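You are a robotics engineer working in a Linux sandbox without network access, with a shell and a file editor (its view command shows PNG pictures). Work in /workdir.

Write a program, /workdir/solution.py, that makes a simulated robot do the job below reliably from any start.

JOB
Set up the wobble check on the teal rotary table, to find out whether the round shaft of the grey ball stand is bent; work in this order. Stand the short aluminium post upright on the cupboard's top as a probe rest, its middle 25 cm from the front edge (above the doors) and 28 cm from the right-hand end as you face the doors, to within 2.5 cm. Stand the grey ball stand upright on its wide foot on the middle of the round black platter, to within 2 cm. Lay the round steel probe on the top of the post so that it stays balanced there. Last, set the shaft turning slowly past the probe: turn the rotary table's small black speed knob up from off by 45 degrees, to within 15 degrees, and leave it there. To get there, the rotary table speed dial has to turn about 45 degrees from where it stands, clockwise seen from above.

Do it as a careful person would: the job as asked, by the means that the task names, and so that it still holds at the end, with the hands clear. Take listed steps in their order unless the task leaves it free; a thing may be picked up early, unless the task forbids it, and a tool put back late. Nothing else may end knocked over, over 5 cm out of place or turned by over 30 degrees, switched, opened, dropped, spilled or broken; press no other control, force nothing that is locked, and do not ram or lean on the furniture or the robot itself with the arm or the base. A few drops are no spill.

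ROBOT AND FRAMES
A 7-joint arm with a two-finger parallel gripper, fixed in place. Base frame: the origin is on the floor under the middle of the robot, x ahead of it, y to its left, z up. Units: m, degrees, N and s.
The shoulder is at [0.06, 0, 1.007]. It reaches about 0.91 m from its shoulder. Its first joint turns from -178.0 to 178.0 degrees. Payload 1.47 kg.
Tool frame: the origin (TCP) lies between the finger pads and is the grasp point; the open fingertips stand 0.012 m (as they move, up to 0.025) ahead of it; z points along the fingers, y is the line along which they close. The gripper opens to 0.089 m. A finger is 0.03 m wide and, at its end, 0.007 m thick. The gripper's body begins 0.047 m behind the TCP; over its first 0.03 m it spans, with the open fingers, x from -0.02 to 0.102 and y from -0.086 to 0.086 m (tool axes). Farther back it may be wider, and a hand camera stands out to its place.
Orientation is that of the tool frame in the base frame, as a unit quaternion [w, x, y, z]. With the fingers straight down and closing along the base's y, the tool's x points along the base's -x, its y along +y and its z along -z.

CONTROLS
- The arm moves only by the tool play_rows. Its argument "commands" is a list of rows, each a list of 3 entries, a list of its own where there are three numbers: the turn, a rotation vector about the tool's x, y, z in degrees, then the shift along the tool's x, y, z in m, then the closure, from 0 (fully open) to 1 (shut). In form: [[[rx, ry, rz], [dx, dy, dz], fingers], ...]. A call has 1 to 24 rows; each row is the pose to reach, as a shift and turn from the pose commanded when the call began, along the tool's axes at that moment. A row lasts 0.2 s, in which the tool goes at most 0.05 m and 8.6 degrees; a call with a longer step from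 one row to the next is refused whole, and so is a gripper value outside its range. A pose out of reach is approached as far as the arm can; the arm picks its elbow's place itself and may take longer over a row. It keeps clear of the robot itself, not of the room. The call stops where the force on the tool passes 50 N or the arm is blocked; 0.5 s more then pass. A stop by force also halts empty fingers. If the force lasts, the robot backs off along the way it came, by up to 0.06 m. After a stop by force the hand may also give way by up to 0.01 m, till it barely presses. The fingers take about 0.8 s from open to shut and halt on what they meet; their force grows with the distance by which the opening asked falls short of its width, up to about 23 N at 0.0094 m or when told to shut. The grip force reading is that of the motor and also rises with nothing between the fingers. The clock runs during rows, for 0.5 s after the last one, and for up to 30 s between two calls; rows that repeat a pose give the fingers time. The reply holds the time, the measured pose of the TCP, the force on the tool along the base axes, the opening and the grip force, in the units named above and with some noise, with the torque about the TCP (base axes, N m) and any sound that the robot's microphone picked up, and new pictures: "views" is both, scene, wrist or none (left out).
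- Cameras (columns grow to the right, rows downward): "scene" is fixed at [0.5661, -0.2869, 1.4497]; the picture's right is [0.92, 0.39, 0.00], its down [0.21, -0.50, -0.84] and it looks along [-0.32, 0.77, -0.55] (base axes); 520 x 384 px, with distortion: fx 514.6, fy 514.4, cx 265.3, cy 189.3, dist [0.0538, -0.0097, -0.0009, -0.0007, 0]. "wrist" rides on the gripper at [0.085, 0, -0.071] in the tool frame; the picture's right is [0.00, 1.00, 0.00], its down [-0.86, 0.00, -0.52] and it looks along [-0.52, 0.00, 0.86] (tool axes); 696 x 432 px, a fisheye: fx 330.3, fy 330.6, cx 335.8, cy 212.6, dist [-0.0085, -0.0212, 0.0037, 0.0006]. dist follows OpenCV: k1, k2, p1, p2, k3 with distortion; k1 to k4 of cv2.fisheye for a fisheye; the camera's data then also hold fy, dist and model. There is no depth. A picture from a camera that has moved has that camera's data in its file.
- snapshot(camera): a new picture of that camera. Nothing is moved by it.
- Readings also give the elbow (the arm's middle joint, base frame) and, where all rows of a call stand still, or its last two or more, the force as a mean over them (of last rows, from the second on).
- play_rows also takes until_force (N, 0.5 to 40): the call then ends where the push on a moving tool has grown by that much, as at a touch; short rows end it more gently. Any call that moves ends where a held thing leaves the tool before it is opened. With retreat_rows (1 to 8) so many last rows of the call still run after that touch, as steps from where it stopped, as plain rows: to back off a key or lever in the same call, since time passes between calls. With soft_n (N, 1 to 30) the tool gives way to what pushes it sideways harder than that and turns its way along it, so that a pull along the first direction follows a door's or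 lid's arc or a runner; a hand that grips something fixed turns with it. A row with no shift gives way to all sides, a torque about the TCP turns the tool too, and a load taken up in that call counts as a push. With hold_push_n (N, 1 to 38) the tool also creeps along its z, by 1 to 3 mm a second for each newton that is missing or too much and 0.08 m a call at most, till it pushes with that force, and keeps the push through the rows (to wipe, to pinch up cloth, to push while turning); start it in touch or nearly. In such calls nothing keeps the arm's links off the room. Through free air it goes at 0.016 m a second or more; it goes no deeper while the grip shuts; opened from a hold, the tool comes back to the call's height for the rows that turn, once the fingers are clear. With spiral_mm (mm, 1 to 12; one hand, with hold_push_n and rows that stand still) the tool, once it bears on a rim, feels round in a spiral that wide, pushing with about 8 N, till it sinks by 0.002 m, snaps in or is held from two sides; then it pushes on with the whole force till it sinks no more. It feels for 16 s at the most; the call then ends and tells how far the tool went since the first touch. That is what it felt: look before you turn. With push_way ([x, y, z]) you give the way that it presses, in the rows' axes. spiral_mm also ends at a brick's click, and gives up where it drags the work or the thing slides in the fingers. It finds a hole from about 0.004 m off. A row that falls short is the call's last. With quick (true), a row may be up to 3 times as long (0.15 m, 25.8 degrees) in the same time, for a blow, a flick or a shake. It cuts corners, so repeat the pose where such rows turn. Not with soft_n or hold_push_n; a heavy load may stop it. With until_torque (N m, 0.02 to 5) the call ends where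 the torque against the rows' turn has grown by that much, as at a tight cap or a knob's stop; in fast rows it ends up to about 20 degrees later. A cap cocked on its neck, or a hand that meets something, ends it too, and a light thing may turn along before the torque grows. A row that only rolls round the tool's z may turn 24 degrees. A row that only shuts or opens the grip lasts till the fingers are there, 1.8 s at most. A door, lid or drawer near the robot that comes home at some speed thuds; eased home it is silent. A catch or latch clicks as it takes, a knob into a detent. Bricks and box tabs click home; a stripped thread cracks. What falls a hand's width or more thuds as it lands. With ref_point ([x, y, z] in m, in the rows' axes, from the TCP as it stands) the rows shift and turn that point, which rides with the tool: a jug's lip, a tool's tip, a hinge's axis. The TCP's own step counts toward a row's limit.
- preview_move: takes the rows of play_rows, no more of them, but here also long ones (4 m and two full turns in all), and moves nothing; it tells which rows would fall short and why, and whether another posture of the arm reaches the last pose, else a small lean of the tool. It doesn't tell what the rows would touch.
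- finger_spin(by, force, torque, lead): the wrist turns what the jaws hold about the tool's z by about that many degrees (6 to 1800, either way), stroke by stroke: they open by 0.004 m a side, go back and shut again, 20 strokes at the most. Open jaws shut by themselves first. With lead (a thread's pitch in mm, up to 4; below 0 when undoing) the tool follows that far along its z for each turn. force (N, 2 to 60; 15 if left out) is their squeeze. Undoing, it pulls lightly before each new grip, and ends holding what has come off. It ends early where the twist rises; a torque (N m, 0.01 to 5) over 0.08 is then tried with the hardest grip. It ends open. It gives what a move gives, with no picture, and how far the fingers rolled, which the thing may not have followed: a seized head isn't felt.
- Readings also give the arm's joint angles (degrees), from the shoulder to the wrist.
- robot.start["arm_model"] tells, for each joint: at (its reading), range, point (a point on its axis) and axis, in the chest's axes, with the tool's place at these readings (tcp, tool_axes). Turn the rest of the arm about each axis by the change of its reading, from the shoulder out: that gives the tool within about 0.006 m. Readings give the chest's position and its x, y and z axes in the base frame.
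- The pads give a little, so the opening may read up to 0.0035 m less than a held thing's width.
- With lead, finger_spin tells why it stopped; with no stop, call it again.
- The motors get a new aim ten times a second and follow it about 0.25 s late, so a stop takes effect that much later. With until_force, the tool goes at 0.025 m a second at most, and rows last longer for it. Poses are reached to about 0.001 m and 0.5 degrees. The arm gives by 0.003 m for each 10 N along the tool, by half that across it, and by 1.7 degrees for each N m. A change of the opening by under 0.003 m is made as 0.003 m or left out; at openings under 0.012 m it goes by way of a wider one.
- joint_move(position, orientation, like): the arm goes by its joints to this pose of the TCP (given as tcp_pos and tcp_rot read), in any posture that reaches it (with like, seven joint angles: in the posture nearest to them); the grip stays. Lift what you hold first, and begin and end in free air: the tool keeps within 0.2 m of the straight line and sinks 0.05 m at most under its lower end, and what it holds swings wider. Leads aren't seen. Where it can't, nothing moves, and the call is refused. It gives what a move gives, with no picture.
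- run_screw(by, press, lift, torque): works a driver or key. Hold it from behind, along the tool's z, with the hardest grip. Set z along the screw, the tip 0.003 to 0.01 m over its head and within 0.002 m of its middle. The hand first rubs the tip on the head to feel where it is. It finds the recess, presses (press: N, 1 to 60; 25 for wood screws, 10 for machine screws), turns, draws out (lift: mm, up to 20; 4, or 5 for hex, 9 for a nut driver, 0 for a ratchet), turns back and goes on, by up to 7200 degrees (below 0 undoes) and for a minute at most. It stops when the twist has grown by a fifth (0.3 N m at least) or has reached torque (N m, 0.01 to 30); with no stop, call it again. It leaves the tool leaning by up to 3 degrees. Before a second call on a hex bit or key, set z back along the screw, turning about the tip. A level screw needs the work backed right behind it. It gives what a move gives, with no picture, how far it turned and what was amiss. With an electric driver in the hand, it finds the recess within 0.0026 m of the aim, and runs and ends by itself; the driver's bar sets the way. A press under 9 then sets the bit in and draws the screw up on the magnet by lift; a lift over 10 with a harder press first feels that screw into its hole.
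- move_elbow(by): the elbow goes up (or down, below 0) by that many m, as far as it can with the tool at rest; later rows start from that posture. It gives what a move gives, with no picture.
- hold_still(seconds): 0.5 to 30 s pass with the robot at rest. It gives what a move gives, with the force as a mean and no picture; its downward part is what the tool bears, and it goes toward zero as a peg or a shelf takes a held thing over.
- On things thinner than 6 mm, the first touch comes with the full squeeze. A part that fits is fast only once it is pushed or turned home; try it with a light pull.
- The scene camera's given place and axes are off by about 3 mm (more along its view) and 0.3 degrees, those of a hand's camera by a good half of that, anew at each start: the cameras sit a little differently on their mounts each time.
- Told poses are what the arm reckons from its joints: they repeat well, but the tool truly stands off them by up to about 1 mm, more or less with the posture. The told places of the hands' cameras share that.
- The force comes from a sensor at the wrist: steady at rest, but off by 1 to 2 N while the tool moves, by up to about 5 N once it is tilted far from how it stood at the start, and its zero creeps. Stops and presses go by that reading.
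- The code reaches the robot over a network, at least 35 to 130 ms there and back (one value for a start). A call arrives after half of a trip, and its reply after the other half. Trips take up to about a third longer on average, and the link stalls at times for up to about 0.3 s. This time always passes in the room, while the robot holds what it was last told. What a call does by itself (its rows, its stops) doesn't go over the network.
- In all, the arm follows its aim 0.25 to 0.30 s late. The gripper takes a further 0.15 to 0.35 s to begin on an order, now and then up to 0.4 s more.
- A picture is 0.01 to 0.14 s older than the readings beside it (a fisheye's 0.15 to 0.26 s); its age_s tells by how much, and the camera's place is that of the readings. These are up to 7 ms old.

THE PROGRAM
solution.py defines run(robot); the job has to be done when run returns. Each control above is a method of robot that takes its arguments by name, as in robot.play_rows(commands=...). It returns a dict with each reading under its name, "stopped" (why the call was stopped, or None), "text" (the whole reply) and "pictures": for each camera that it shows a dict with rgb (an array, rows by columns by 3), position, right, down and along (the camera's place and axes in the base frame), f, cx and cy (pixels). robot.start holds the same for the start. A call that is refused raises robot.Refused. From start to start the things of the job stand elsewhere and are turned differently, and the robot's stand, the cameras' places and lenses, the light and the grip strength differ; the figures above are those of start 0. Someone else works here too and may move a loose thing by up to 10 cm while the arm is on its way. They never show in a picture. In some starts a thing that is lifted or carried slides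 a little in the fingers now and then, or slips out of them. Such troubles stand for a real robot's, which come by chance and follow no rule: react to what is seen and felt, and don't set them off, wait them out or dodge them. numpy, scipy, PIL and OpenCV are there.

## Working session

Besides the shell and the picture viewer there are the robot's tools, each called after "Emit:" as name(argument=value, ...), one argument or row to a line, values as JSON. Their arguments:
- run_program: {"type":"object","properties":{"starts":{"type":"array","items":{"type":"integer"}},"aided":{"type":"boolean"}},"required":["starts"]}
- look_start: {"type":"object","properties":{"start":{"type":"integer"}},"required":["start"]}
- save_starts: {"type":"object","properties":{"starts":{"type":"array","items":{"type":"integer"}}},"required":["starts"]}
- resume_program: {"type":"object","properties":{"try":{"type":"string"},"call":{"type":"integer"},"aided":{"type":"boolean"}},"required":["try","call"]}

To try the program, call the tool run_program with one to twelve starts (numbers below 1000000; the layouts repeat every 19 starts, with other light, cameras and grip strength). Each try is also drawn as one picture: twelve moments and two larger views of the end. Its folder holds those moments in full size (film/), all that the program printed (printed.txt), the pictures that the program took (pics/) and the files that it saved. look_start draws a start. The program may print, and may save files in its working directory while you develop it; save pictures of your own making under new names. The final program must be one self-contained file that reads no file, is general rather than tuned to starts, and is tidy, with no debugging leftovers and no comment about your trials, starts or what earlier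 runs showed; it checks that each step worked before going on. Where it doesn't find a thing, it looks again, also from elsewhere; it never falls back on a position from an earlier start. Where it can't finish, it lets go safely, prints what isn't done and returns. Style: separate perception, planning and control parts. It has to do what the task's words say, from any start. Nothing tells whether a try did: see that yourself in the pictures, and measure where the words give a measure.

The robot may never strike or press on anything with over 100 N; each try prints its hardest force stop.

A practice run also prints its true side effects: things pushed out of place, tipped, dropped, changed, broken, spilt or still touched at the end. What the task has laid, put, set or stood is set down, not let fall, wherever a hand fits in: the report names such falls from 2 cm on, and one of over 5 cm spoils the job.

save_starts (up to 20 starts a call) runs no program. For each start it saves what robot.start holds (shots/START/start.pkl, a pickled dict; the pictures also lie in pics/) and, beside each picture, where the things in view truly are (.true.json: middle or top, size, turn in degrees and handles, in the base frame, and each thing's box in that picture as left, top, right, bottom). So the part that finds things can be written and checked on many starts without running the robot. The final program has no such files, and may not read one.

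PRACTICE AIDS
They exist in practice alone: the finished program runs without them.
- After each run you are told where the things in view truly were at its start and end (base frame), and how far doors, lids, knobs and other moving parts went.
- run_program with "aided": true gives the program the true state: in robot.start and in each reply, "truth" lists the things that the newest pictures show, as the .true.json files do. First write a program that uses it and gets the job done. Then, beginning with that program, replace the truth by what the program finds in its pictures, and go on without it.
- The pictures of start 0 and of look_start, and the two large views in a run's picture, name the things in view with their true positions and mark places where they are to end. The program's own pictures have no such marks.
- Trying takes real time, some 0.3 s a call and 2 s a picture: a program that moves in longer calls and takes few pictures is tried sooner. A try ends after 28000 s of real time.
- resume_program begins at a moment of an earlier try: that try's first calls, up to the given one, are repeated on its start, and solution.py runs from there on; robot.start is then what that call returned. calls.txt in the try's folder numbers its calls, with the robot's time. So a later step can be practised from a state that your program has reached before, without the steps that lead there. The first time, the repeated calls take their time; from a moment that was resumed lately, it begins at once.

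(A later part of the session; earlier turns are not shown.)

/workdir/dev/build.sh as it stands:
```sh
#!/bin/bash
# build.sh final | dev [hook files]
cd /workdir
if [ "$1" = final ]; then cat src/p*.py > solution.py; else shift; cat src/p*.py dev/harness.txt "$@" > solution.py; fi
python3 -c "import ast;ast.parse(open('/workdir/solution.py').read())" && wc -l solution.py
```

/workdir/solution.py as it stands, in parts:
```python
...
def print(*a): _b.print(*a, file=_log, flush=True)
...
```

```bash
cd /workdir; cat src/p2_view.py src/p3_bench.py
```

```text
# ======================================================================================
# Perception: pictures
# ======================================================================================

def blurred(image, sigma):
    return cv2.GaussianBlur(image, (0, 0), sigma)


def ramp(values, low, high):
    return np.clip((values - low) / (high - low), 0.0, 1.0)


def sample(image, pixels):
    """The image's values at any array of pixel positions; 0 outside of it."""
    flat = pixels.reshape(-1, 2).astype(np.float32)
    padded = np.pad(flat, ((0, -len(flat) % 1024), (0, 0))).reshape(-1, 1024, 2)
    values = cv2.remap(image, padded, None, cv2.INTER_LINEAR)
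    return values.reshape(-1, *image.shape[2:])[:len(flat)].reshape(pixels.shape[:-1] + image.shape[2:])


class View:
    """A picture with its camera's model; for the hand's camera also the tool's pose and opening."""

    def __init__(self, picture, tool=None, opening=None):
        self.rgb = np.asarray(picture["rgb"], np.float32)
        self.told = Pose(np.array(picture["position"], float),
                         np.array([picture["right"], picture["down"], picture["along"]], float).T)
        self.camera = self.told
        self.focal = np.array([picture["f"], picture.get("fy", picture["f"])])
        self.middle = np.array([picture["cx"], picture["cy"]])
        self.dist = list(picture.get("dist", [])) + [0.0] * 5
        self.fisheye = picture.get("model") == "fisheye"
        self.picture, self.tool, self.opening = picture, tool, opening
        self.cast, self.off_mat = None, 1.0     # known once the bench is

    def remount(self, error):
        """Allows for the camera's shift (m) and turn (degrees) on its mount."""
        self.camera = self.told @ Pose(error[:3], turned(error[3:]))

    def project(self, points):
        local = self.camera.inward(points).astype(np.float32)
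        x, y, z = local[..., 0], local[..., 1], local[..., 2]
        k = self.dist
        if self.fisheye:
            radius = np.sqrt(x * x + y * y) + 1e-9
            angle = np.minimum(np.arctan2(radius, z), 1.5)
            a2 = angle * angle
            scale = angle * (1 + a2 * (k[0] + a2 * (k[1] + a2 * (k[2] + a2 * k[3])))) / radius
            x, y = x * scale, y * scale
        else:
            z = np.maximum(z, 1e-3)
            x, y = x / z, y / z
            r2 = np.minimum(x * x + y * y, 2.0)
            scale = 1 + r2 * (k[0] + r2 * (k[1] + r2 * k[4]))
            x, y = (x * scale + 2 * k[2] * x * y + k[3] * (r2 + 2 * x * x),
                    y * scale + 2 * k[3] * x * y + k[2] * (r2 + 2 * y * y))
        return np.stack([x * self.focal[0] + self.middle[0], y * self.focal[1] + self.middle[1]], -1)

    def rays(self, pixels):
        matrix = np.array([[self.focal[0], 0, self.middle[0]], [0, self.focal[1], self.middle[1]], [0, 0, 1]])
        pixels = np.asarray(pixels, float).reshape(-1, 1, 2)
        flat = (cv2.fisheye.undistortPoints(pixels, matrix, np.array(self.dist[:4])) if self.fisheye
                else cv2.undistortPoints(pixels, matrix, np.array(self.dist[:5])))[:, 0]
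        return unit(np.c_[flat, np.ones(len(flat))] @ self.camera.axes.T)

    def covered_by(self, points):
        """1 at the pixels within the outline of these points, 0 at all others."""
        outline = cv2.convexHull(np.round(self.project(points)).astype(np.int32))
        return cv2.fillConvexPoly(np.zeros(self.rgb.shape[:2], np.float32), outline, 1.0)

    def masked(self, mask):
        """The same view, of which only the pixels in the mask count."""
        view = copy(self)
        view.clear = self.clear * mask
        return view

    @cached_property
    def clear(self):
        """1 where the picture shows the room, 0 on the hand and outside of the lens's circle."""
        mask = np.ones(self.rgb.shape[:2], np.uint8)
        if self.fisheye:
            rows, columns = np.indices(mask.shape)
            mask[np.hypot(columns - self.middle[0], rows - self.middle[1]) > 1.02 * self.focal[0]] = 0
        if self.tool is not None:
            blocks = hand_blocks(self.opening)
            for low, high in blocks[blocks[:, 0, 0] < 0]:
                mask[self.covered_by(self.tool.outward(block_points(low, high, 0.02))) > 0] = 0
        return cv2.erode(mask, np.ones((5, 5), np.uint8), borderValue=0).astype(np.float32)

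    @cached_property
    def colour(self):
        """The picture without its colour cast: the one given, or else that of its middle tones."""
        soft = blurred(self.rgb, 1.0)
        cast = self.cast
        if cast is None:
            tones = soft[(self.clear > 0) & (soft.mean(2) > 45) & (soft.mean(2) < 230)]
            cast = np.median(tones / tones.mean(1, keepdims=True), axis=0) if len(tones) else np.ones(3)
        return (soft / cast).astype(np.float32)

    def chroma(self, plus, minus):
        return (self.colour[..., plus] - self.colour[..., minus]) / (self.colour.mean(2) + 15)

    @cached_property
    def light(self):
        return np.log(blurred(self.rgb.mean(2), 0.6) + 15)

    @cached_property
    def teal(self):
        return ramp(self.chroma(1, 0), 0.12, 0.28) * ramp(self.chroma(2, 0), 0.2, 0.4)

    @cached_property
    def teal_rays(self):
        """Rays through up to 200 of the teal pixels, evenly picked."""
        pixels = np.argwhere(self.teal * self.clear > 0.8)[:, ::-1]
        return self.rays(pixels[::max(len(pixels) // 200 + 1, 10)]) if len(pixels) else np.zeros((0, 3))

    @cached_property
    def slate(self):
        """How much each pixel has the blue-grey of the ball stand."""
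        blue, green = self.chroma(2, 0), self.chroma(1, 0)
        return (ramp(blue, 0.03, 0.07) * ramp(green, 0.010, 0.030) * ramp(green, 0.15, 0.10)
                * ramp(0.85 * blue - green, 0.0, 0.012) * self.off_mat)

    @cached_property
    def warmth(self):
        """Red over green: steel looks a little warmer than the cupboard's paint."""
        return self.chroma(0, 1)

    @cached_property
    def busy(self):
        """How much fine contrast there is around each pixel."""
        return ramp(blurred(abs(blurred(self.light, 0.8) - blurred(self.light, 3.0)), 5.0), 0.0, 0.04)


# ======================================================================================
# Perception: fitting tools
# ======================================================================================

def weighted_mean(values, weights):
    return (values * weights).sum(-1) / (weights.sum(-1) + 1e-6)


def correlation(values, pattern, weights, floor):
    """Normalised correlation along the last axis; a spread below the floor counts as blank."""
    values = values - weighted_mean(values, weights)[..., None]
    pattern = pattern - weighted_mean(pattern, weights)[..., None]
    return weighted_mean(values * pattern, weights) / np.sqrt(
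        (weighted_mean(values ** 2, weights) + floor ** 2) * weighted_mean(pattern ** 2, weights) + 1e-9)


def in_batches(score, candidates, size=1000):
    return np.concatenate([score(candidates[i:i + size]) for i in range(0, len(candidates), size)])


def climb(score, start, spread, rounds=9, count=120):
    """The best parameters near the start and their score, by the cross-entropy method."""
    random = np.random.default_rng(0)
    best = mean = np.array(start, float)
    shape, top = np.diag(spread), -np.inf
    for _ in range(rounds):
        tries = mean + random.standard_normal((count, len(shape))) @ shape
        tries[0] = best
        scores = score(tries)
        order = np.argsort(-scores)[:count // 8]
        best, top = tries[order[0]], scores[order[0]]
        shape = (tries[order] - mean) / np.sqrt(len(order))
        mean = tries[order].mean(0)
    return best, float(top)


def distinct_best(places, scores, count, apart):
    """Indices of the best candidates that lie apart from each other."""
    scores, chosen = scores.copy(), []
    while len(chosen) < count and np.isfinite(scores).any():
        chosen.append(int(np.argmax(scores)))
        scores[np.linalg.norm(places - places[chosen[-1]], axis=1) < apart] = -np.inf
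    return chosen


def blob_middles(mask, count, least):
    """The middles of the largest blobs."""
    _, _, stats, middles = cv2.connectedComponentsWithStats(mask.astype(np.uint8))
    areas = stats[1:, cv2.CC_STAT_AREA]
    return [middles[1 + i] for i in np.argsort(-areas)[:count] if areas[i] >= least]


# ======================================================================================
# Perception: the rotary table, the cupboard and the knob
# ======================================================================================

TABLE_FOUND_FROM = 0.45


def table_pose(parameters):
    """The pose for a place and a heading."""
    return Pose(parameters[..., :3], about_z(parameters[..., 3]))


def over_case(back, left):
    return (back > CASE_FRONT) & (back < CASE_BACK) & (abs(left) < CASE_SIDE)


def teal_explained(views, tables):
    """For each pose of the table, the share of all teal pixels whose rays meet its case."""
    faces = np.array([[CASE_FRONT, -CASE_SIDE, CASE_FOOT], [CASE_BACK, CASE_SIDE, CASE_TOP]]) + [[-0.005], [0.005]]
    hits = []
    for view in views:
        depths = (faces[:, None] - tables.viewpoint(view.camera.at))[:, :, None] / (view.teal_rays @ tables.axes + 1e-9)
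        hits.append(depths.min(0).max(-1) < depths.max(0).min(-1))
    return np.hstack(hits).sum(1) / (np.hstack(hits).shape[1] + 1)


def table_match(views, parameters):
    """How well the teal case with its side walls, the white label and the black platter lie where they should."""
    points = lattice(span(CASE_FRONT - 0.03, CASE_BACK + 0.03, 0.0125), span(-0.115, 0.115, 0.0125), [CASE_TOP])
    tables, (back, left, _) = table_pose(parameters), points.T
    label = (back > LABEL_FRONT) & (back < LABEL_BACK) & (abs(left) < LABEL_SIDE)
    platter = np.hypot(back, left) < PLATTER_RADIUS
    total, weight = 0.0, 0.3
    for view in views:
        eye = tables.viewpoint(view.camera.at).astype(np.float32)[:, None]
        slant = (points.astype(np.float32) - eye)[..., :2] / np.maximum(eye[..., 2:] - CASE_TOP, 0.01)
        case = np.any([over_case(back + depth * slant[..., 0], left + depth * slant[..., 1])
                       for depth in span(0.0, CASE_TOP - CASE_FOOT, 0.02)], axis=0)
        teal = 1.0 * (case & ~label & ~platter)
        light = np.where(label, 1.0, np.where(platter, -1.0, np.where(case, -0.4, 0.3)))
        pixels = view.project(tables.outward(points))
        seen = sample(view.clear, pixels)
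        share = ramp(seen.mean(-1), 0.3, 0.8)
        total = total + share * (correlation(sample(blurred(view.teal, 2), pixels), teal, seen, 0.1)
                                 + correlation(sample(blurred(view.light, 2), pixels), light, seen, 0.1)) / 2
        weight = weight + share
    return total / weight * teal_explained(views, tables)


def facing_the_robot(place):
    """The headings that the table can have at a place, as its front is the end nearer to the robot."""
    return heading_of(place) + span(-90, 90, 10)


def match_table(views, start):
    """The best match near the start and its score. Other headings are tried too, as the round platter fits any."""
    score = partial(table_match, views)
    place, _ = climb(score, start, [0.02, 0.02, 0.02, 8.0])
    turns = np.array([[*place[:3], heading] for heading in facing_the_robot(place)])
    return max((climb(score, turns[i], [0.01, 0.01, 0.01, 5.0])
                for i in distinct_best(turns, score(turns), 3, 35.0)), key=lambda fit: fit[1])


def find_table(views):
    """The rotary table's rough place and heading, searched along the rays to teal blobs; or None."""
    seeds = []
    for view in views:
        mask = cv2.morphologyEx(1.0 * (view.teal * view.clear > 0.5), cv2.MORPH_CLOSE, np.ones((15, 15)))
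        for middle in blob_middles(mask, 3, 150):
            for point in view.camera.at + span(0.2, 1.6, 0.035)[:, None] * view.rays(middle):
                if 0.3 < point[2] < 1.2 and np.hypot(*point[:2]) < 1.1:
                    seeds += [[*(point + 0.045 * level(heading) + 0.02 * UP), heading]
                              for heading in facing_the_robot(point)]
    if not seeds:
        return None
    seeds = np.array(seeds)
    scores = in_batches(partial(table_match, views), seeds)
    fits = [match_table(views, seeds[i]) for i in distinct_best(seeds * [1, 1, 1, 0.002], scores, 5, 0.06)]
    parameters, score = max(fits, key=lambda fit: fit[1])
    return parameters if score > TABLE_FOUND_FROM else None


def table_outline():
    """Points on the label's and the black mat's edges, and the way to the bright side of each."""
    along, across = span(LABEL_FRONT + 0.008, LABEL_BACK - 0.008, 0.006), span(-0.066, 0.066, 0.008)
    points, normals = [], []
    for backs, lefts, normal in ((along, [LABEL_SIDE], (0, -1, 0)), (along, [-LABEL_SIDE], (0, 1, 0)),
                                 ([LABEL_BACK], across, (-1, 0, 0)), ([LABEL_FRONT], across, (1, 0, 0))):
        points.append(lattice(backs, lefts, [CASE_TOP]))
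        normals.append(np.tile(normal, (len(points[-1]), 1)))
    ring = level(span(0, 354, 6))
    return np.vstack(points + [MAT_RADIUS * ring]), np.vstack(normals + [ring])


def fit_table(views, rough):
    """Fits the table's edges in pictures of the hand's camera, and with them that camera's mounting error."""
    points, normals = table_outline()
    guess = np.r_[rough, np.zeros(7)]
    doubt = np.array([0.0017, 0.0017, 0.0025, 0.2, 0.2, 0.2, 0.5])  # mounting shift and turn; spread of bright edges

    def misses(values, edges):
        table, parts = table_pose(values[:4]), []
        for view, (pixels, good) in zip(views, edges):
            view.remount(values[4:10])
            here = view.project(table.outward(points))
            across = unit(view.project(table.outward(points + 0.002 * normals)) - here)
            parts.append((((pixels - here) * across).sum(1) - values[10])[good])
        return np.concatenate(parts)

    def penalties(values, edges):
        pixels = misses(values, edges)
        return np.r_[0.25 * pixels / (1 + (pixels / 0.7) ** 2) ** 0.3, values[4:] / doubt]

    for reach in (0.012, 0.005, 0.003):
        steps, edges = span(-reach, reach, 0.00025), []
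        for view in views:
            view.remount(guess[4:10])
            lines = view.project(table_pose(guess[:4]).outward(
                (points[:, None] + steps[:, None] * normals[:, None]).reshape(-1, 3))).reshape(len(points), -1, 2)
            slope = np.gradient(sample(blurred(view.rgb.mean(2), 0.8), lines), axis=1)
            peak = slope.max(1, keepdims=True)
            near = abs(np.arange(len(steps)) - slope.argmax(1)[:, None]) <= 8
            weights = np.maximum(slope - 0.6 * peak, 0) * near + 1e-9
            pixels = (lines * weights[..., None]).sum(1) / weights.sum(1, keepdims=True)
            edges.append((pixels, (peak[:, 0] > 1.5) & (sample(view.clear, lines).min(1) > 0.5)))
        scale = np.r_[0.002, 0.002, 0.002, 0.5, doubt]
        fit = least_squares(lambda step: penalties(guess + (step - 1) * scale, edges), np.ones(11), diff_step=0.05)
        guess = guess + (fit.x - 1) * scale
    if np.sum(abs(misses(guess, edges)) < 1.0) < 0.5 * len(points) * len(views):
        raise Trouble("the rotary table's edges are not seen well enough")
    return table_pose(guess[:4]), guess[4:10]


def find_corner(views, table):
    """The corner of the cupboard's top at the front edge and the right-hand end; x runs back, y left.

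    The front edge is the dark joint above the doors, with the doors' own edge just beyond it.
    """
    case = table.outward(block_points((CASE_FRONT - 0.004, -CASE_SIDE - 0.004, CASE_FOOT),
                                      (CASE_BACK + 0.004, CASE_SIDE + 0.004, 0.003), 0.03))
    masks = [view.clear * (1 - view.covered_by(case)) for view in views]
    images = [np.log(blurred(view.rgb, 0.6) + 15) for view in views]

    def strips(frame, offsets, stations, swap):
        points = lattice(offsets, stations, [0.0])[:, [1, 0, 2] if swap else [0, 1, 2]]
        for view, image, mask in zip(views, images, masks):
            pixels = view.project(frame.outward(points)).reshape(len(offsets), len(stations), 2)
            yield sample(image, pixels), sample(mask, pixels) > 0.99

    def away(strip, by):
        return np.roll(strip, -by, axis=0)

    def step(colours, seen):
        """For each line, the share of it along which the colour changes, taken over short stretches."""
        change = cv2.blur(away(colours, 2) - away(colours, -2), (7, 1))
        both = away(seen, 3) & away(seen, -3)
        both[:3] = both[-3:] = False
        return (ramp(np.abs(change).max(-1), 0.01, 0.10) * both).sum(1), both.sum(1)

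    def joint(colours, seen):
        light = cv2.blur(colours.mean(-1), (5, 1))
        both = away(seen, 4) & away(seen, -4)
        both[:4] = both[-4:] = False
        return (ramp(np.minimum(away(light, 4), away(light, -4)) - light, 0.01, 0.08) * both).sum(1), both.sum(1)

    def pooled(test, samples):
        sums, counts = np.sum([test(*strip) for strip in samples], axis=0)
        return sums / np.maximum(counts, 50)

    offsets, fronts = span(-0.45, CASE_FRONT, 0.001), []
    for skew in span(-12, 12, 0.4):
        frame = Pose(table.at + CASE_FOOT * UP, table.axes @ about_z(skew))
        samples = list(strips(frame, offsets, span(-0.10, 0.30, 0.004), False))
        scores = pooled(joint, samples) + 0.3 * away(pooled(step, samples), -round(DOOR_THICKNESS / 0.001))
        fronts.append((scores.max(), offsets[scores.argmax()], frame))
    front_score, front, frame = max(fronts, key=lambda found: found[0])

    offsets = span(-0.40, -CASE_SIDE, 0.001)
    samples = list(strips(frame, offsets, span(front + 0.01, front + CUPBOARD_DEPTH - 0.03, 0.004), True))
    scores = pooled(step, samples)
    scores = np.convolve(scores, np.ones(3) / 3, "same")
    peaks = np.flatnonzero((scores > 0.75 * scores.max()) & (scores >= cv2.dilate(scores, np.ones((15, 1)))[:, 0]))
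    if front_score < 0.5 or scores.max() < 0.45:
        raise Trouble("the cupboard's edges are not seen well enough")
    return Pose(frame.outward(np.array([front, offsets[peaks[-1]], 0.0])), frame.axes)
```

```bash
cd /workdir; cat src/p4_things.py
```

```text
def block_distance(points, low, high):
    """Signed distance from a block."""
    beyond = np.maximum(np.array(low) - points, points - np.array(high))
    return np.linalg.norm(np.maximum(beyond, 0), axis=-1) + np.minimum(beyond.max(-1), 0)


def round_distance(points, radius, low, high):
    """Signed distance from a cylinder about z."""
    flat = np.stack([np.hypot(points[..., 0], points[..., 1]), points[..., 2]], -1)
    return block_distance(flat, (-radius, low), (radius, high))


@dataclass
class Bench:
    """What stays in place: the rotary table (at the platter's middle) and the cupboard's top (at its corner)."""
    table: Pose
    corner: Pose

    @property
    def top(self):
        return self.corner.at[2]

    @property
    def knob(self):
        return self.table.outward(np.array([KNOB_AT, 0.0, KNOB_TOP]))

    @property
    def post_goal(self):
        return self.corner.outward(np.array([POST_FROM_FRONT, POST_FROM_END, 0.0]))

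    @property
    def left(self):
        """The heading along the cupboard, to the left as one faces the doors."""
        return heading_of(self.corner.axes[:, 1])

    def area(self, step):
        """Points over the part of the top where the loose things can be."""
        return self.corner.outward(lattice(span(-0.01, CUPBOARD_DEPTH - 0.02, step), span(0.0, 0.58, step), [0.0]))

    def support(self, points):
        """The height of the fixed surface under each point."""
        back, left, _ = np.moveaxis(self.table.inward(points), -1, 0)
        return np.select([np.hypot(back, left) < PLATTER_RADIUS, over_case(back, left)],
                         [self.table.at[2], self.table.at[2] + CASE_TOP], self.top)

    def is_in_place(self, views):
        """Whether the pictures show the rotary table where it was measured."""
        measured = np.r_[self.table.at, heading_of(self.table.axes[:, 0])]
        found, score = climb(partial(table_match, views), measured, [0.01, 0.01, 0.0, 2.0], 6, 64)
        return score > TABLE_FOUND_FROM and np.linalg.norm((found - measured) * [1, 1, 1, 0.003]) < 0.01

    def colour_cast(self, view):
        """The colour of the bare top in a picture, or None if it shows too little of it."""
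        points = self.area(0.008)
        pixels = view.project(points[self.support(points) == self.top])
        tones = sample(blurred(view.rgb, 2.0), pixels)[sample(view.clear, pixels) > 0.99]
        tones = tones[(tones.mean(1) > 40) & (tones[:, 0] > 0.7 * tones[:, 1])]
        return np.median(tones / tones.mean(1, keepdims=True), axis=0) if len(tones) > 100 else None

    def off_mat(self, view):
        """0 at the pixels that show the platter's black mat, which is a little bluish; 1 at all others."""
        over_mat = view.covered_by(self.table.outward(MAT_RADIUS * level(span(0, 345, 15)))) * view.clear > 0
        if over_mat.sum() < 50:
            return 1.0
        brightness = view.colour.mean(2) + 1
        return np.where(over_mat, ramp(brightness / np.median(brightness[over_mat]), 1.3, 1.7), 1.0)


# ======================================================================================
# Perception: the loose things. Each has its z along its length and its origin in its middle.
# ======================================================================================

@dataclass
class Rest:
    """One way to rest on a level surface, and how finely to search for it."""
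    axes: np.ndarray
    height: float
    headings: np.ndarray = None
    step: float = None
    telltale: float = None      # the height at which the thing is easiest to see

    def poses(self, spots, headings):
        return Pose(spots + self.height * UP, about_z(headings) @ self.axes)


def across_view(view, poses):
    """For round things: the way to the camera, its distance, and the way across the axis as seen from it."""
    toward = view.camera.at - poses.at
    distance = np.linalg.norm(toward, axis=-1)
    toward = toward / distance[:, None]
    return toward, distance, unit(np.cross(poses.axis, toward) + 1e-7 * np.cross(view.camera.axes[:, 0], toward))


class Post:
    """A length of slotted profile: its ends show the section, each side a slot."""
    name = "post"
    length, grip_width, found_from, sure_from = POST_HEIGHT, POST_SIDE, 0.48, 0.6
    grip_places, grip_sides = {-0.01: 0.0, 0.01: 0.0, -0.028: 2.0, 0.028: 2.0}, span(0, 270, 90)
    rests = (Rest(np.eye(3), POST_HEIGHT / 2, span(0, 80, 10), 0.0035, POST_HEIGHT),
             Rest(turned([0, 90, 0]), POST_SIDE / 2, span(0, 170, 10), 0.005, POST_SIDE))
    half = np.array([POST_SIDE, POST_SIDE, POST_HEIGHT]) / 2

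    def __init__(self):
        end = lattice(span(-0.0183, 0.0183, 0.0034), span(-0.0183, 0.0183, 0.0034), [POST_HEIGHT / 2])
        fine = end[:, None, :2] + lattice(span(-0.002, 0.002, 0.001), span(-0.002, 0.002, 0.001))
        side = lattice([POST_SIDE / 2], span(-0.0135, 0.0135, 0.003), span(-0.036, 0.036, 0.018))
        flats = ramp(abs(side[:, 1]), 0.002, 0.006)
        self.faces = ((2, end, self.metal(fine).mean(1), 2.0), (0, side, flats, 1.0),
                      (1, side[:, [1, 0, 2]], flats, 1.0))

    @staticmethod
    def metal(points):
        far, near = 1000 * abs(points).max(-1), 1000 * abs(points).min(-1)
        slot = (far > 7.5) & (near < np.where(far < 15.5, np.minimum(far - 3, 10), 4))
        return ~(slot | (np.hypot(far, near) < 3.4) | ((near > 12.5) & (far < 17.5)))

    def distance(self, points):
        return block_distance(points, -self.half, self.half)

    @cached_property
    def shell(self):
        return block_points(-self.half, self.half, 0.01)

    def hint(self, view):
        return view.busy

    def match(self, view, poses):
        """How well the faces that look toward the camera show their pattern, and how much of them is seen."""
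        eye = poses.viewpoint(view.camera.at)
        mirrored = Pose(poses.at, poses.axes * np.where(eye < 0, -1, 1)[:, None, :])
        total, weight = 0.0, 1e-6
        for axis, points, pattern, worth in self.faces:
            pixels = view.project(mirrored.outward(points))
            seen, light = sample(view.clear, pixels), sample(view.light, pixels)
            facing = (abs(eye[:, axis]) - self.half[axis]) / np.linalg.norm(eye, axis=1)
            share = worth * ramp(facing, 0.05, 0.7) * seen.mean(1)
            if axis == 2:
                fit = correlation(light, pattern, seen, 0.08)
            else:       # the slot may be darker or brighter than the flats beside it
                alike = -abs(light - weighted_mean(light, seen * pattern ** 4)[:, None])
                fit = correlation(alike, pattern, seen, 0.04) * (0.3 + 0.7 * self.outline(view, mirrored, axis))
            total, weight = total + share * fit, weight + share
        return total / weight, np.minimum(weight, 1.0)

    def outline(self, view, poses, axis):
        """How sharply the picture changes across the four edges of a side."""
        ends = lattice([POST_SIDE / 2], [-0.014, -0.008, 0.0, 0.008, 0.014], [-0.0415, -0.0385, 0.0385, 0.0415])
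        edges = lattice([POST_SIDE / 2], [-0.03, 0.0, 0.03], [-0.022, -0.018, 0.018, 0.022])[:, [0, 2, 1]]
        light = sample(view.light, view.project(poses.outward(np.vstack([ends, edges])[:, [axis, 1 - axis, 2]])))
        return np.tanh(abs(light[:, ::2] - light[:, 1::2]) / 0.15).mean(1)


class Stand:
    """A blue-grey shaft on a conical foot, known by its colour and outline."""
    name = "ball stand"
    length, grip_width, found_from, sure_from = STAND_HEIGHT, 2 * STAND_SHAFT, 0.54, 0.77
    grip_places, grip_sides = {0.021: 0.0, 0.005: 1.0, 0.029: 1.5}, span(0, 350, 10)
    slope = np.degrees(np.arctan2(STAND_FOOT - STAND_SHAFT, STAND_HEIGHT - STAND_RIM))
    rests = (Rest(np.eye(3), STAND_HEIGHT / 2, np.zeros(1), 0.005, STAND_HEIGHT / 2),
             Rest(turned([0, 90 + slope, 0]), 0.019, span(0, 340, 20), 0.008, 0.019))
    heights = np.r_[0.001, span(STAND_RIM, STAND_CONE, 0.005), span(0.024, STAND_HEIGHT - 0.001, 0.007)]
    radii = np.interp(heights, [STAND_RIM, STAND_CONE], [STAND_FOOT, STAND_SHAFT])
    heights = heights - STAND_HEIGHT / 2

    def distance(self, points):
        foot = -STAND_HEIGHT / 2
        return np.minimum(round_distance(points, STAND_SHAFT, foot, -foot),
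                          round_distance(points, STAND_FOOT, foot, foot + (STAND_RIM + STAND_CONE) / 2))

    @cached_property
    def shell(self):
        return (self.radii[:, None, None] * level(span(0, 330, 30)) + self.heights[:, None, None] * UP).reshape(-1, 3)

    def hint(self, view):
        return blurred(view.slate, 2.0)

    def match(self, view, poses):
        """The overlap of the outline with the blue-grey pixels, and how much of it is seen."""
        toward, distance, across = across_view(view, poses)
        along = np.cross(toward, across)
        a, b = lattice(span(-0.048, 0.048, 0.003), span(-0.036, 0.036, 0.003)).T.astype(np.float32)
        pixels = view.project(poses.at[:, None] + a[:, None] * along[:, None] + b[:, None] * across[:, None])
        facing, sideways = (poses.axis * toward).sum(1)[:, None], (poses.axis * along).sum(1)[:, None]
        inside = np.zeros(pixels.shape[:2], np.float32)
        for height, radius in zip(self.heights, self.radii):
            zoom = 1 / np.maximum(1 - height * facing / distance[:, None], 0.2)
            depth = radius * abs(facing)
            depth = np.maximum(depth, 0.003) if abs(height) > 0.028 else np.maximum(depth, 0.008)
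            off = np.hypot((a / zoom - height * sideways) / depth, b / zoom / radius)
            inside = np.maximum(inside, ramp((1 - off) * np.minimum(depth, radius), -0.0012, 0.0012))
        seen, slate = sample(view.clear, pixels), sample(view.slate, pixels)
        overlap = (np.minimum(inside, slate) * seen).sum(1) / ((np.maximum(inside, slate) * seen).sum(1) + 1)
        return overlap, ramp(weighted_mean(seen, inside), 0.2, 0.9)


class Probe:
    """A rod of warm grey steel."""
    name = "probe"
    length, grip_width, found_from, sure_from = PROBE_LENGTH, 2 * PROBE_RADIUS, 0.52, 0.68
    grip_places = {place: abs(place) / 0.01 for place in span(-0.042, 0.042, 0.0105)}
    grip_sides = (-10, 0, 10, 170, 180, 190)
    rests = (Rest(turned([0, 90, 0]), PROBE_RADIUS, span(0, 170, 10), 0.005, PROBE_RADIUS),)
    aslant = Rest(turned([0, 68, 0]), 0.024)      # on one end; let go like this, it lies down
    along = np.r_[-0.054, -0.0475, span(-0.0405, 0.0405, 0.009), 0.0475, 0.054]
    across = span(-0.016, 0.016, 0.002)
    core = abs(across) < 0.007

    def distance(self, points):
        return round_distance(points, PROBE_RADIUS, -PROBE_LENGTH / 2, PROBE_LENGTH / 2)

    @cached_property
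    def shell(self):
        return (PROBE_RADIUS * level(span(0, 315, 45))
                + span(-PROBE_LENGTH / 2, PROBE_LENGTH / 2, 0.011)[:, None, None] * UP).reshape(-1, 3)

    def hint(self, view):
        return view.busy

    def match(self, view, poses):
        """How much the rod stands out from what is beside it and beyond its ends, and how much of it is seen."""
        toward, _, across = across_view(view, poses)
        on_rod = abs(self.along) < PROBE_LENGTH / 2
        near_end = ~on_rod & (self.along * (poses.axis * toward).sum(1)[:, None] > 0)
        bulge = np.where(near_end, -1, 1)[..., None] * np.sqrt(np.maximum(PROBE_RADIUS ** 2 - self.across ** 2, 0))
        pixels = view.project(poses.at[:, None, None] + self.along[:, None, None] * poses.axis[:, None, None]
                              + self.across[:, None] * across[:, None, None]
                              + bulge[..., None] * np.cross(across, poses.axis)[:, None, None])
        light, warmth = sample(view.light, pixels), sample(view.warmth, pixels)
        seen = sample(view.clear, pixels)[..., self.core].min(-1)
        looks = light, warmth, on_rod * seen, ~on_rod * seen
        return np.where(is_steep(poses), self.outlined(*looks), self.streaked(*looks)), ramp(seen.mean(-1), 0.3, 1.0)

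    def streaked(self, light, warmth, rod, beyond):
        """The score of a lying rod, which mirrors the lamps in long streaks."""
        warmth = np.interp(warmth, [-0.08, -0.012, 0.04], [0.25, -0.3, 1.0])    # it may mirror the teal case too
        slope = np.tanh(np.diff(light, axis=-1) / 0.15)
        inner = abs(self.across[1:] + self.across[:-1]) / 2 < 0.008
        rough, tint = abs(slope)[..., inner].mean(-1), warmth[..., self.core].mean(-1)
        ends = weighted_mean(rough + tint, rod) - weighted_mean(rough + tint, beyond)

        halves = np.stack([rod * (self.along < -0.01), rod * (self.along > 0.01)], 1)
        streaks = abs(weighted_mean(np.swapaxes(slope, 1, 2)[:, None], halves[:, :, None])).mean(1)
        tints = weighted_mean(np.swapaxes(warmth, 1, 2), rod[:, None])
        body = streaks[:, inner].mean(1)
        sides = (body - 0.4 * streaks[:, [0, 1, -2, -1]].mean(1) + tints[:, self.core].mean(1)
                 - np.maximum(tints[:, :3].mean(1), tints[:, -3:].mean(1)) / 2 - tints[:, [0, 1, -2, -1]].mean(1) / 2)
        return np.sqrt(np.maximum(ends, 0) * np.maximum(sides, 0)) * ramp(body, 0.1, 0.3) / 1.3

    def outlined(self, light, warmth, rod, beyond):
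        """The score of a steep rod, which is dull: it has to differ from what is on both sides of it."""
        within, beside = [6, -7], [3, -4]
        edges = np.tanh(abs(light[..., within] - light[..., beside]) / 0.25
                        + np.maximum(warmth[..., within] - warmth[..., beside], 0) / 0.03)
        steel = np.sqrt(edges.prod(-1)) * ramp(warmth[..., 6:-6].mean(-1), -0.015, 0.02)
        return 1.3 * weighted_mean(steel, rod) - 0.5 * weighted_mean(steel, beyond)


THINGS = POST, STAND, PROBE = Post(), Stand(), Probe()
ENOUGH_SEEN = 0.7


def evidence(thing, views, poses):
    """A score for each pose, pooled over the pictures that show it."""
    scores, weights = np.moveaxis([thing.match(view, poses) for view in views], 1, 0)
    return (scores * weights).sum(0) / np.maximum(weights.sum(0), ENOUGH_SEEN)


def is_upright(pose):
    return abs(pose.axis[2]) > 0.95


def is_steep(poses):
    return abs(poses.axis[..., 2]) > 0.5


def refit(thing, views, pose):
    """The best pose near the given one, slid and turned on its support, and its score."""
    def poses(tries):
        return Pose(pose.at + tries[..., :3], about_z(tries[..., 3]) @ pose.axes)

    turn = 0.0 if thing is STAND and is_upright(pose) else 4.0
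    best, score = climb(lambda tries: evidence(thing, views, poses(tries)), np.zeros(4),
                        [0.003, 0.003, 0.0, turn], rounds=7, count=64)
    return poses(best), score


def refit_leaning(thing, views, pose):
    """The same for a thing that may lean on something: it is free to rise and to tilt as well."""
    def poses(tries):
        return Pose(pose.at + tries[..., :3], turned(tries[..., 3:]) @ pose.axes)

    best, score = climb(lambda tries: evidence(thing, views, poses(tries)), np.zeros(6),
                        [0.006, 0.006, 0.008, 15.0, 15.0, 15.0], rounds=16, count=240)
    return poses(best), score


def search_case_edge(views, table):
    """The likeliest pose of the probe with one end on the top, leaning on the case's left edge; and its score."""
    def poses(tries):
        back, tilt, heading = tries.T
        axes = about_z(heading) @ turned(np.multiply.outer(90 - np.clip(tilt, 38, 80), [0, 1, 0]))
        under, along = axes[..., 0], axes[..., 2]
        at_edge = np.outer(back, [1, 0, 0]) + [0, CASE_SIDE, CASE_TOP] - PROBE_RADIUS * under
        lowest = (at_edge + PROBE_RADIUS * under - PROBE_LENGTH / 2 * along)[:, 2]
        return table @ Pose(at_edge + ((CASE_FOOT - lowest) / along[:, 2])[:, None] * along, axes)

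    def score(tries):       # the steeper a rod, the shorter it looks from above, and the more easily it fits
        return evidence(PROBE, views, poses(tries)) - 0.2 * ramp(tries[:, 1], 40, 80)

    seeds = lattice(span(CASE_FRONT, CASE_BACK, 0.004), span(38, 78, 5), span(-150, -30, 10))
    best = poses(climb(score, seeds[np.argmax(in_batches(score, seeds))], [0.003, 4.0, 6.0])[0][None])
    return best[0], evidence(PROBE, views, best)[0]


def search(thing, views, spots_at):
    """Likely poses of the thing with their scores. spots_at(step) gives the points over which it may rest."""
    fits = []
    for rest in thing.rests:
        spots = spots_at(rest.step)
        hints, seen = np.moveaxis([[sample(image, view.project(spots + rest.telltale * UP))
                                    for image in (thing.hint(view), view.clear)] for view in views], 1, 0)
        spots = spots[(hints * seen).sum(0) > 0.45 * seen.sum(0) + 0.01]
        if len(spots):
            seeds = np.c_[np.repeat(spots, len(rest.headings), axis=0), np.tile(rest.headings, len(spots))]
            scores = in_batches(lambda tries: evidence(thing, views, rest.poses(tries[:, :3], tries[:, 3])), seeds)
            fits += [refit(thing, views, rest.poses(seeds[i, :3], seeds[i, 3]))
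                     for i in distinct_best(seeds[:, :3], scores, 4, 0.015)]
    return fits


def read_knob(view, bench):
    """The middle of the knob's top, and how far its white pointer is turned clockwise from off (the table's left)."""
    ring = level(span(0, 345, 15))
    rim = np.vstack([radius * ring - 0.005 * UP for radius in (0.012, 0.013, 0.0155, 0.0165)])
    bar = lattice([-0.0028, -0.0007, 0.0007, 0.0028], span(0.003, 0.0105, 0.0015), [0.0])

    def match(points, pattern):
        pixels = view.project(points)
        return correlation(sample(view.light, pixels), pattern, sample(view.clear, pixels), 0.1)

    shift, rim_score = climb(lambda tries: match(bench.knob + tries[:, None] + rim, np.repeat([0, 0, 1, 1], len(ring))),
                             np.zeros(3), [0.003, 0.003, 0.0])
    middle = bench.knob + shift

    def pointer(tries):
        axes = bench.table.axes @ about_z(-tries[:, 0])
        return match(Pose(middle + tries[:, 1:] * axes[..., 0], axes).outward(bar), 1.0 * (abs(bar[:, 0]) < 0.001))

    seeds = lattice(span(-90, 265, 5), [-0.001, 0.0, 0.001])
    (angle, _), bar_score = climb(pointer, seeds[np.argmax(pointer(seeds))], [4.0, 0.0005])
    if rim_score < 0.5 or bar_score < 0.6:
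        raise Trouble("the speed knob is not seen well enough")
    return middle, float(angle)
```

```bash
cd /workdir; dev/build.sh final; awk 'length>120{print FILENAME": "FNR}' solution.py; python3 -m pyflakes solution.py 2>&1 | head; grep -n -i -E "truth|open\(|pickle|start [0-9]|trial|debug" solution.py; python3 - <<'E'
import ast,re,collections
src=open('/workdir/solution.py').read(); t=ast.parse(src)
words=collections.Counter(re.findall(r'[A-Za-z_][A-Za-z_0-9]*',src))
names=set()
for n in ast.walk(t):
    if isinstance(n,(ast.FunctionDef,ast.ClassDef)): names.add(n.name)
    if isinstance(n,ast.Name) and isinstance(n.ctx,ast.Store): names.add(n.id)
    if isinstance(n,ast.Attribute) and isinstance(n.ctx,ast.Store): names.add(n.attr)
print([n for n in names if words[n]<2])
E
md5sum solution.py; cp solution.py /tmp/final_v1.py
```

```text
1707 solution.py
python3.13: No module named pyflakes
['__getitem__', '__matmul__']
ccc7ff12287520d193f0822ac6708032  solution.py
```

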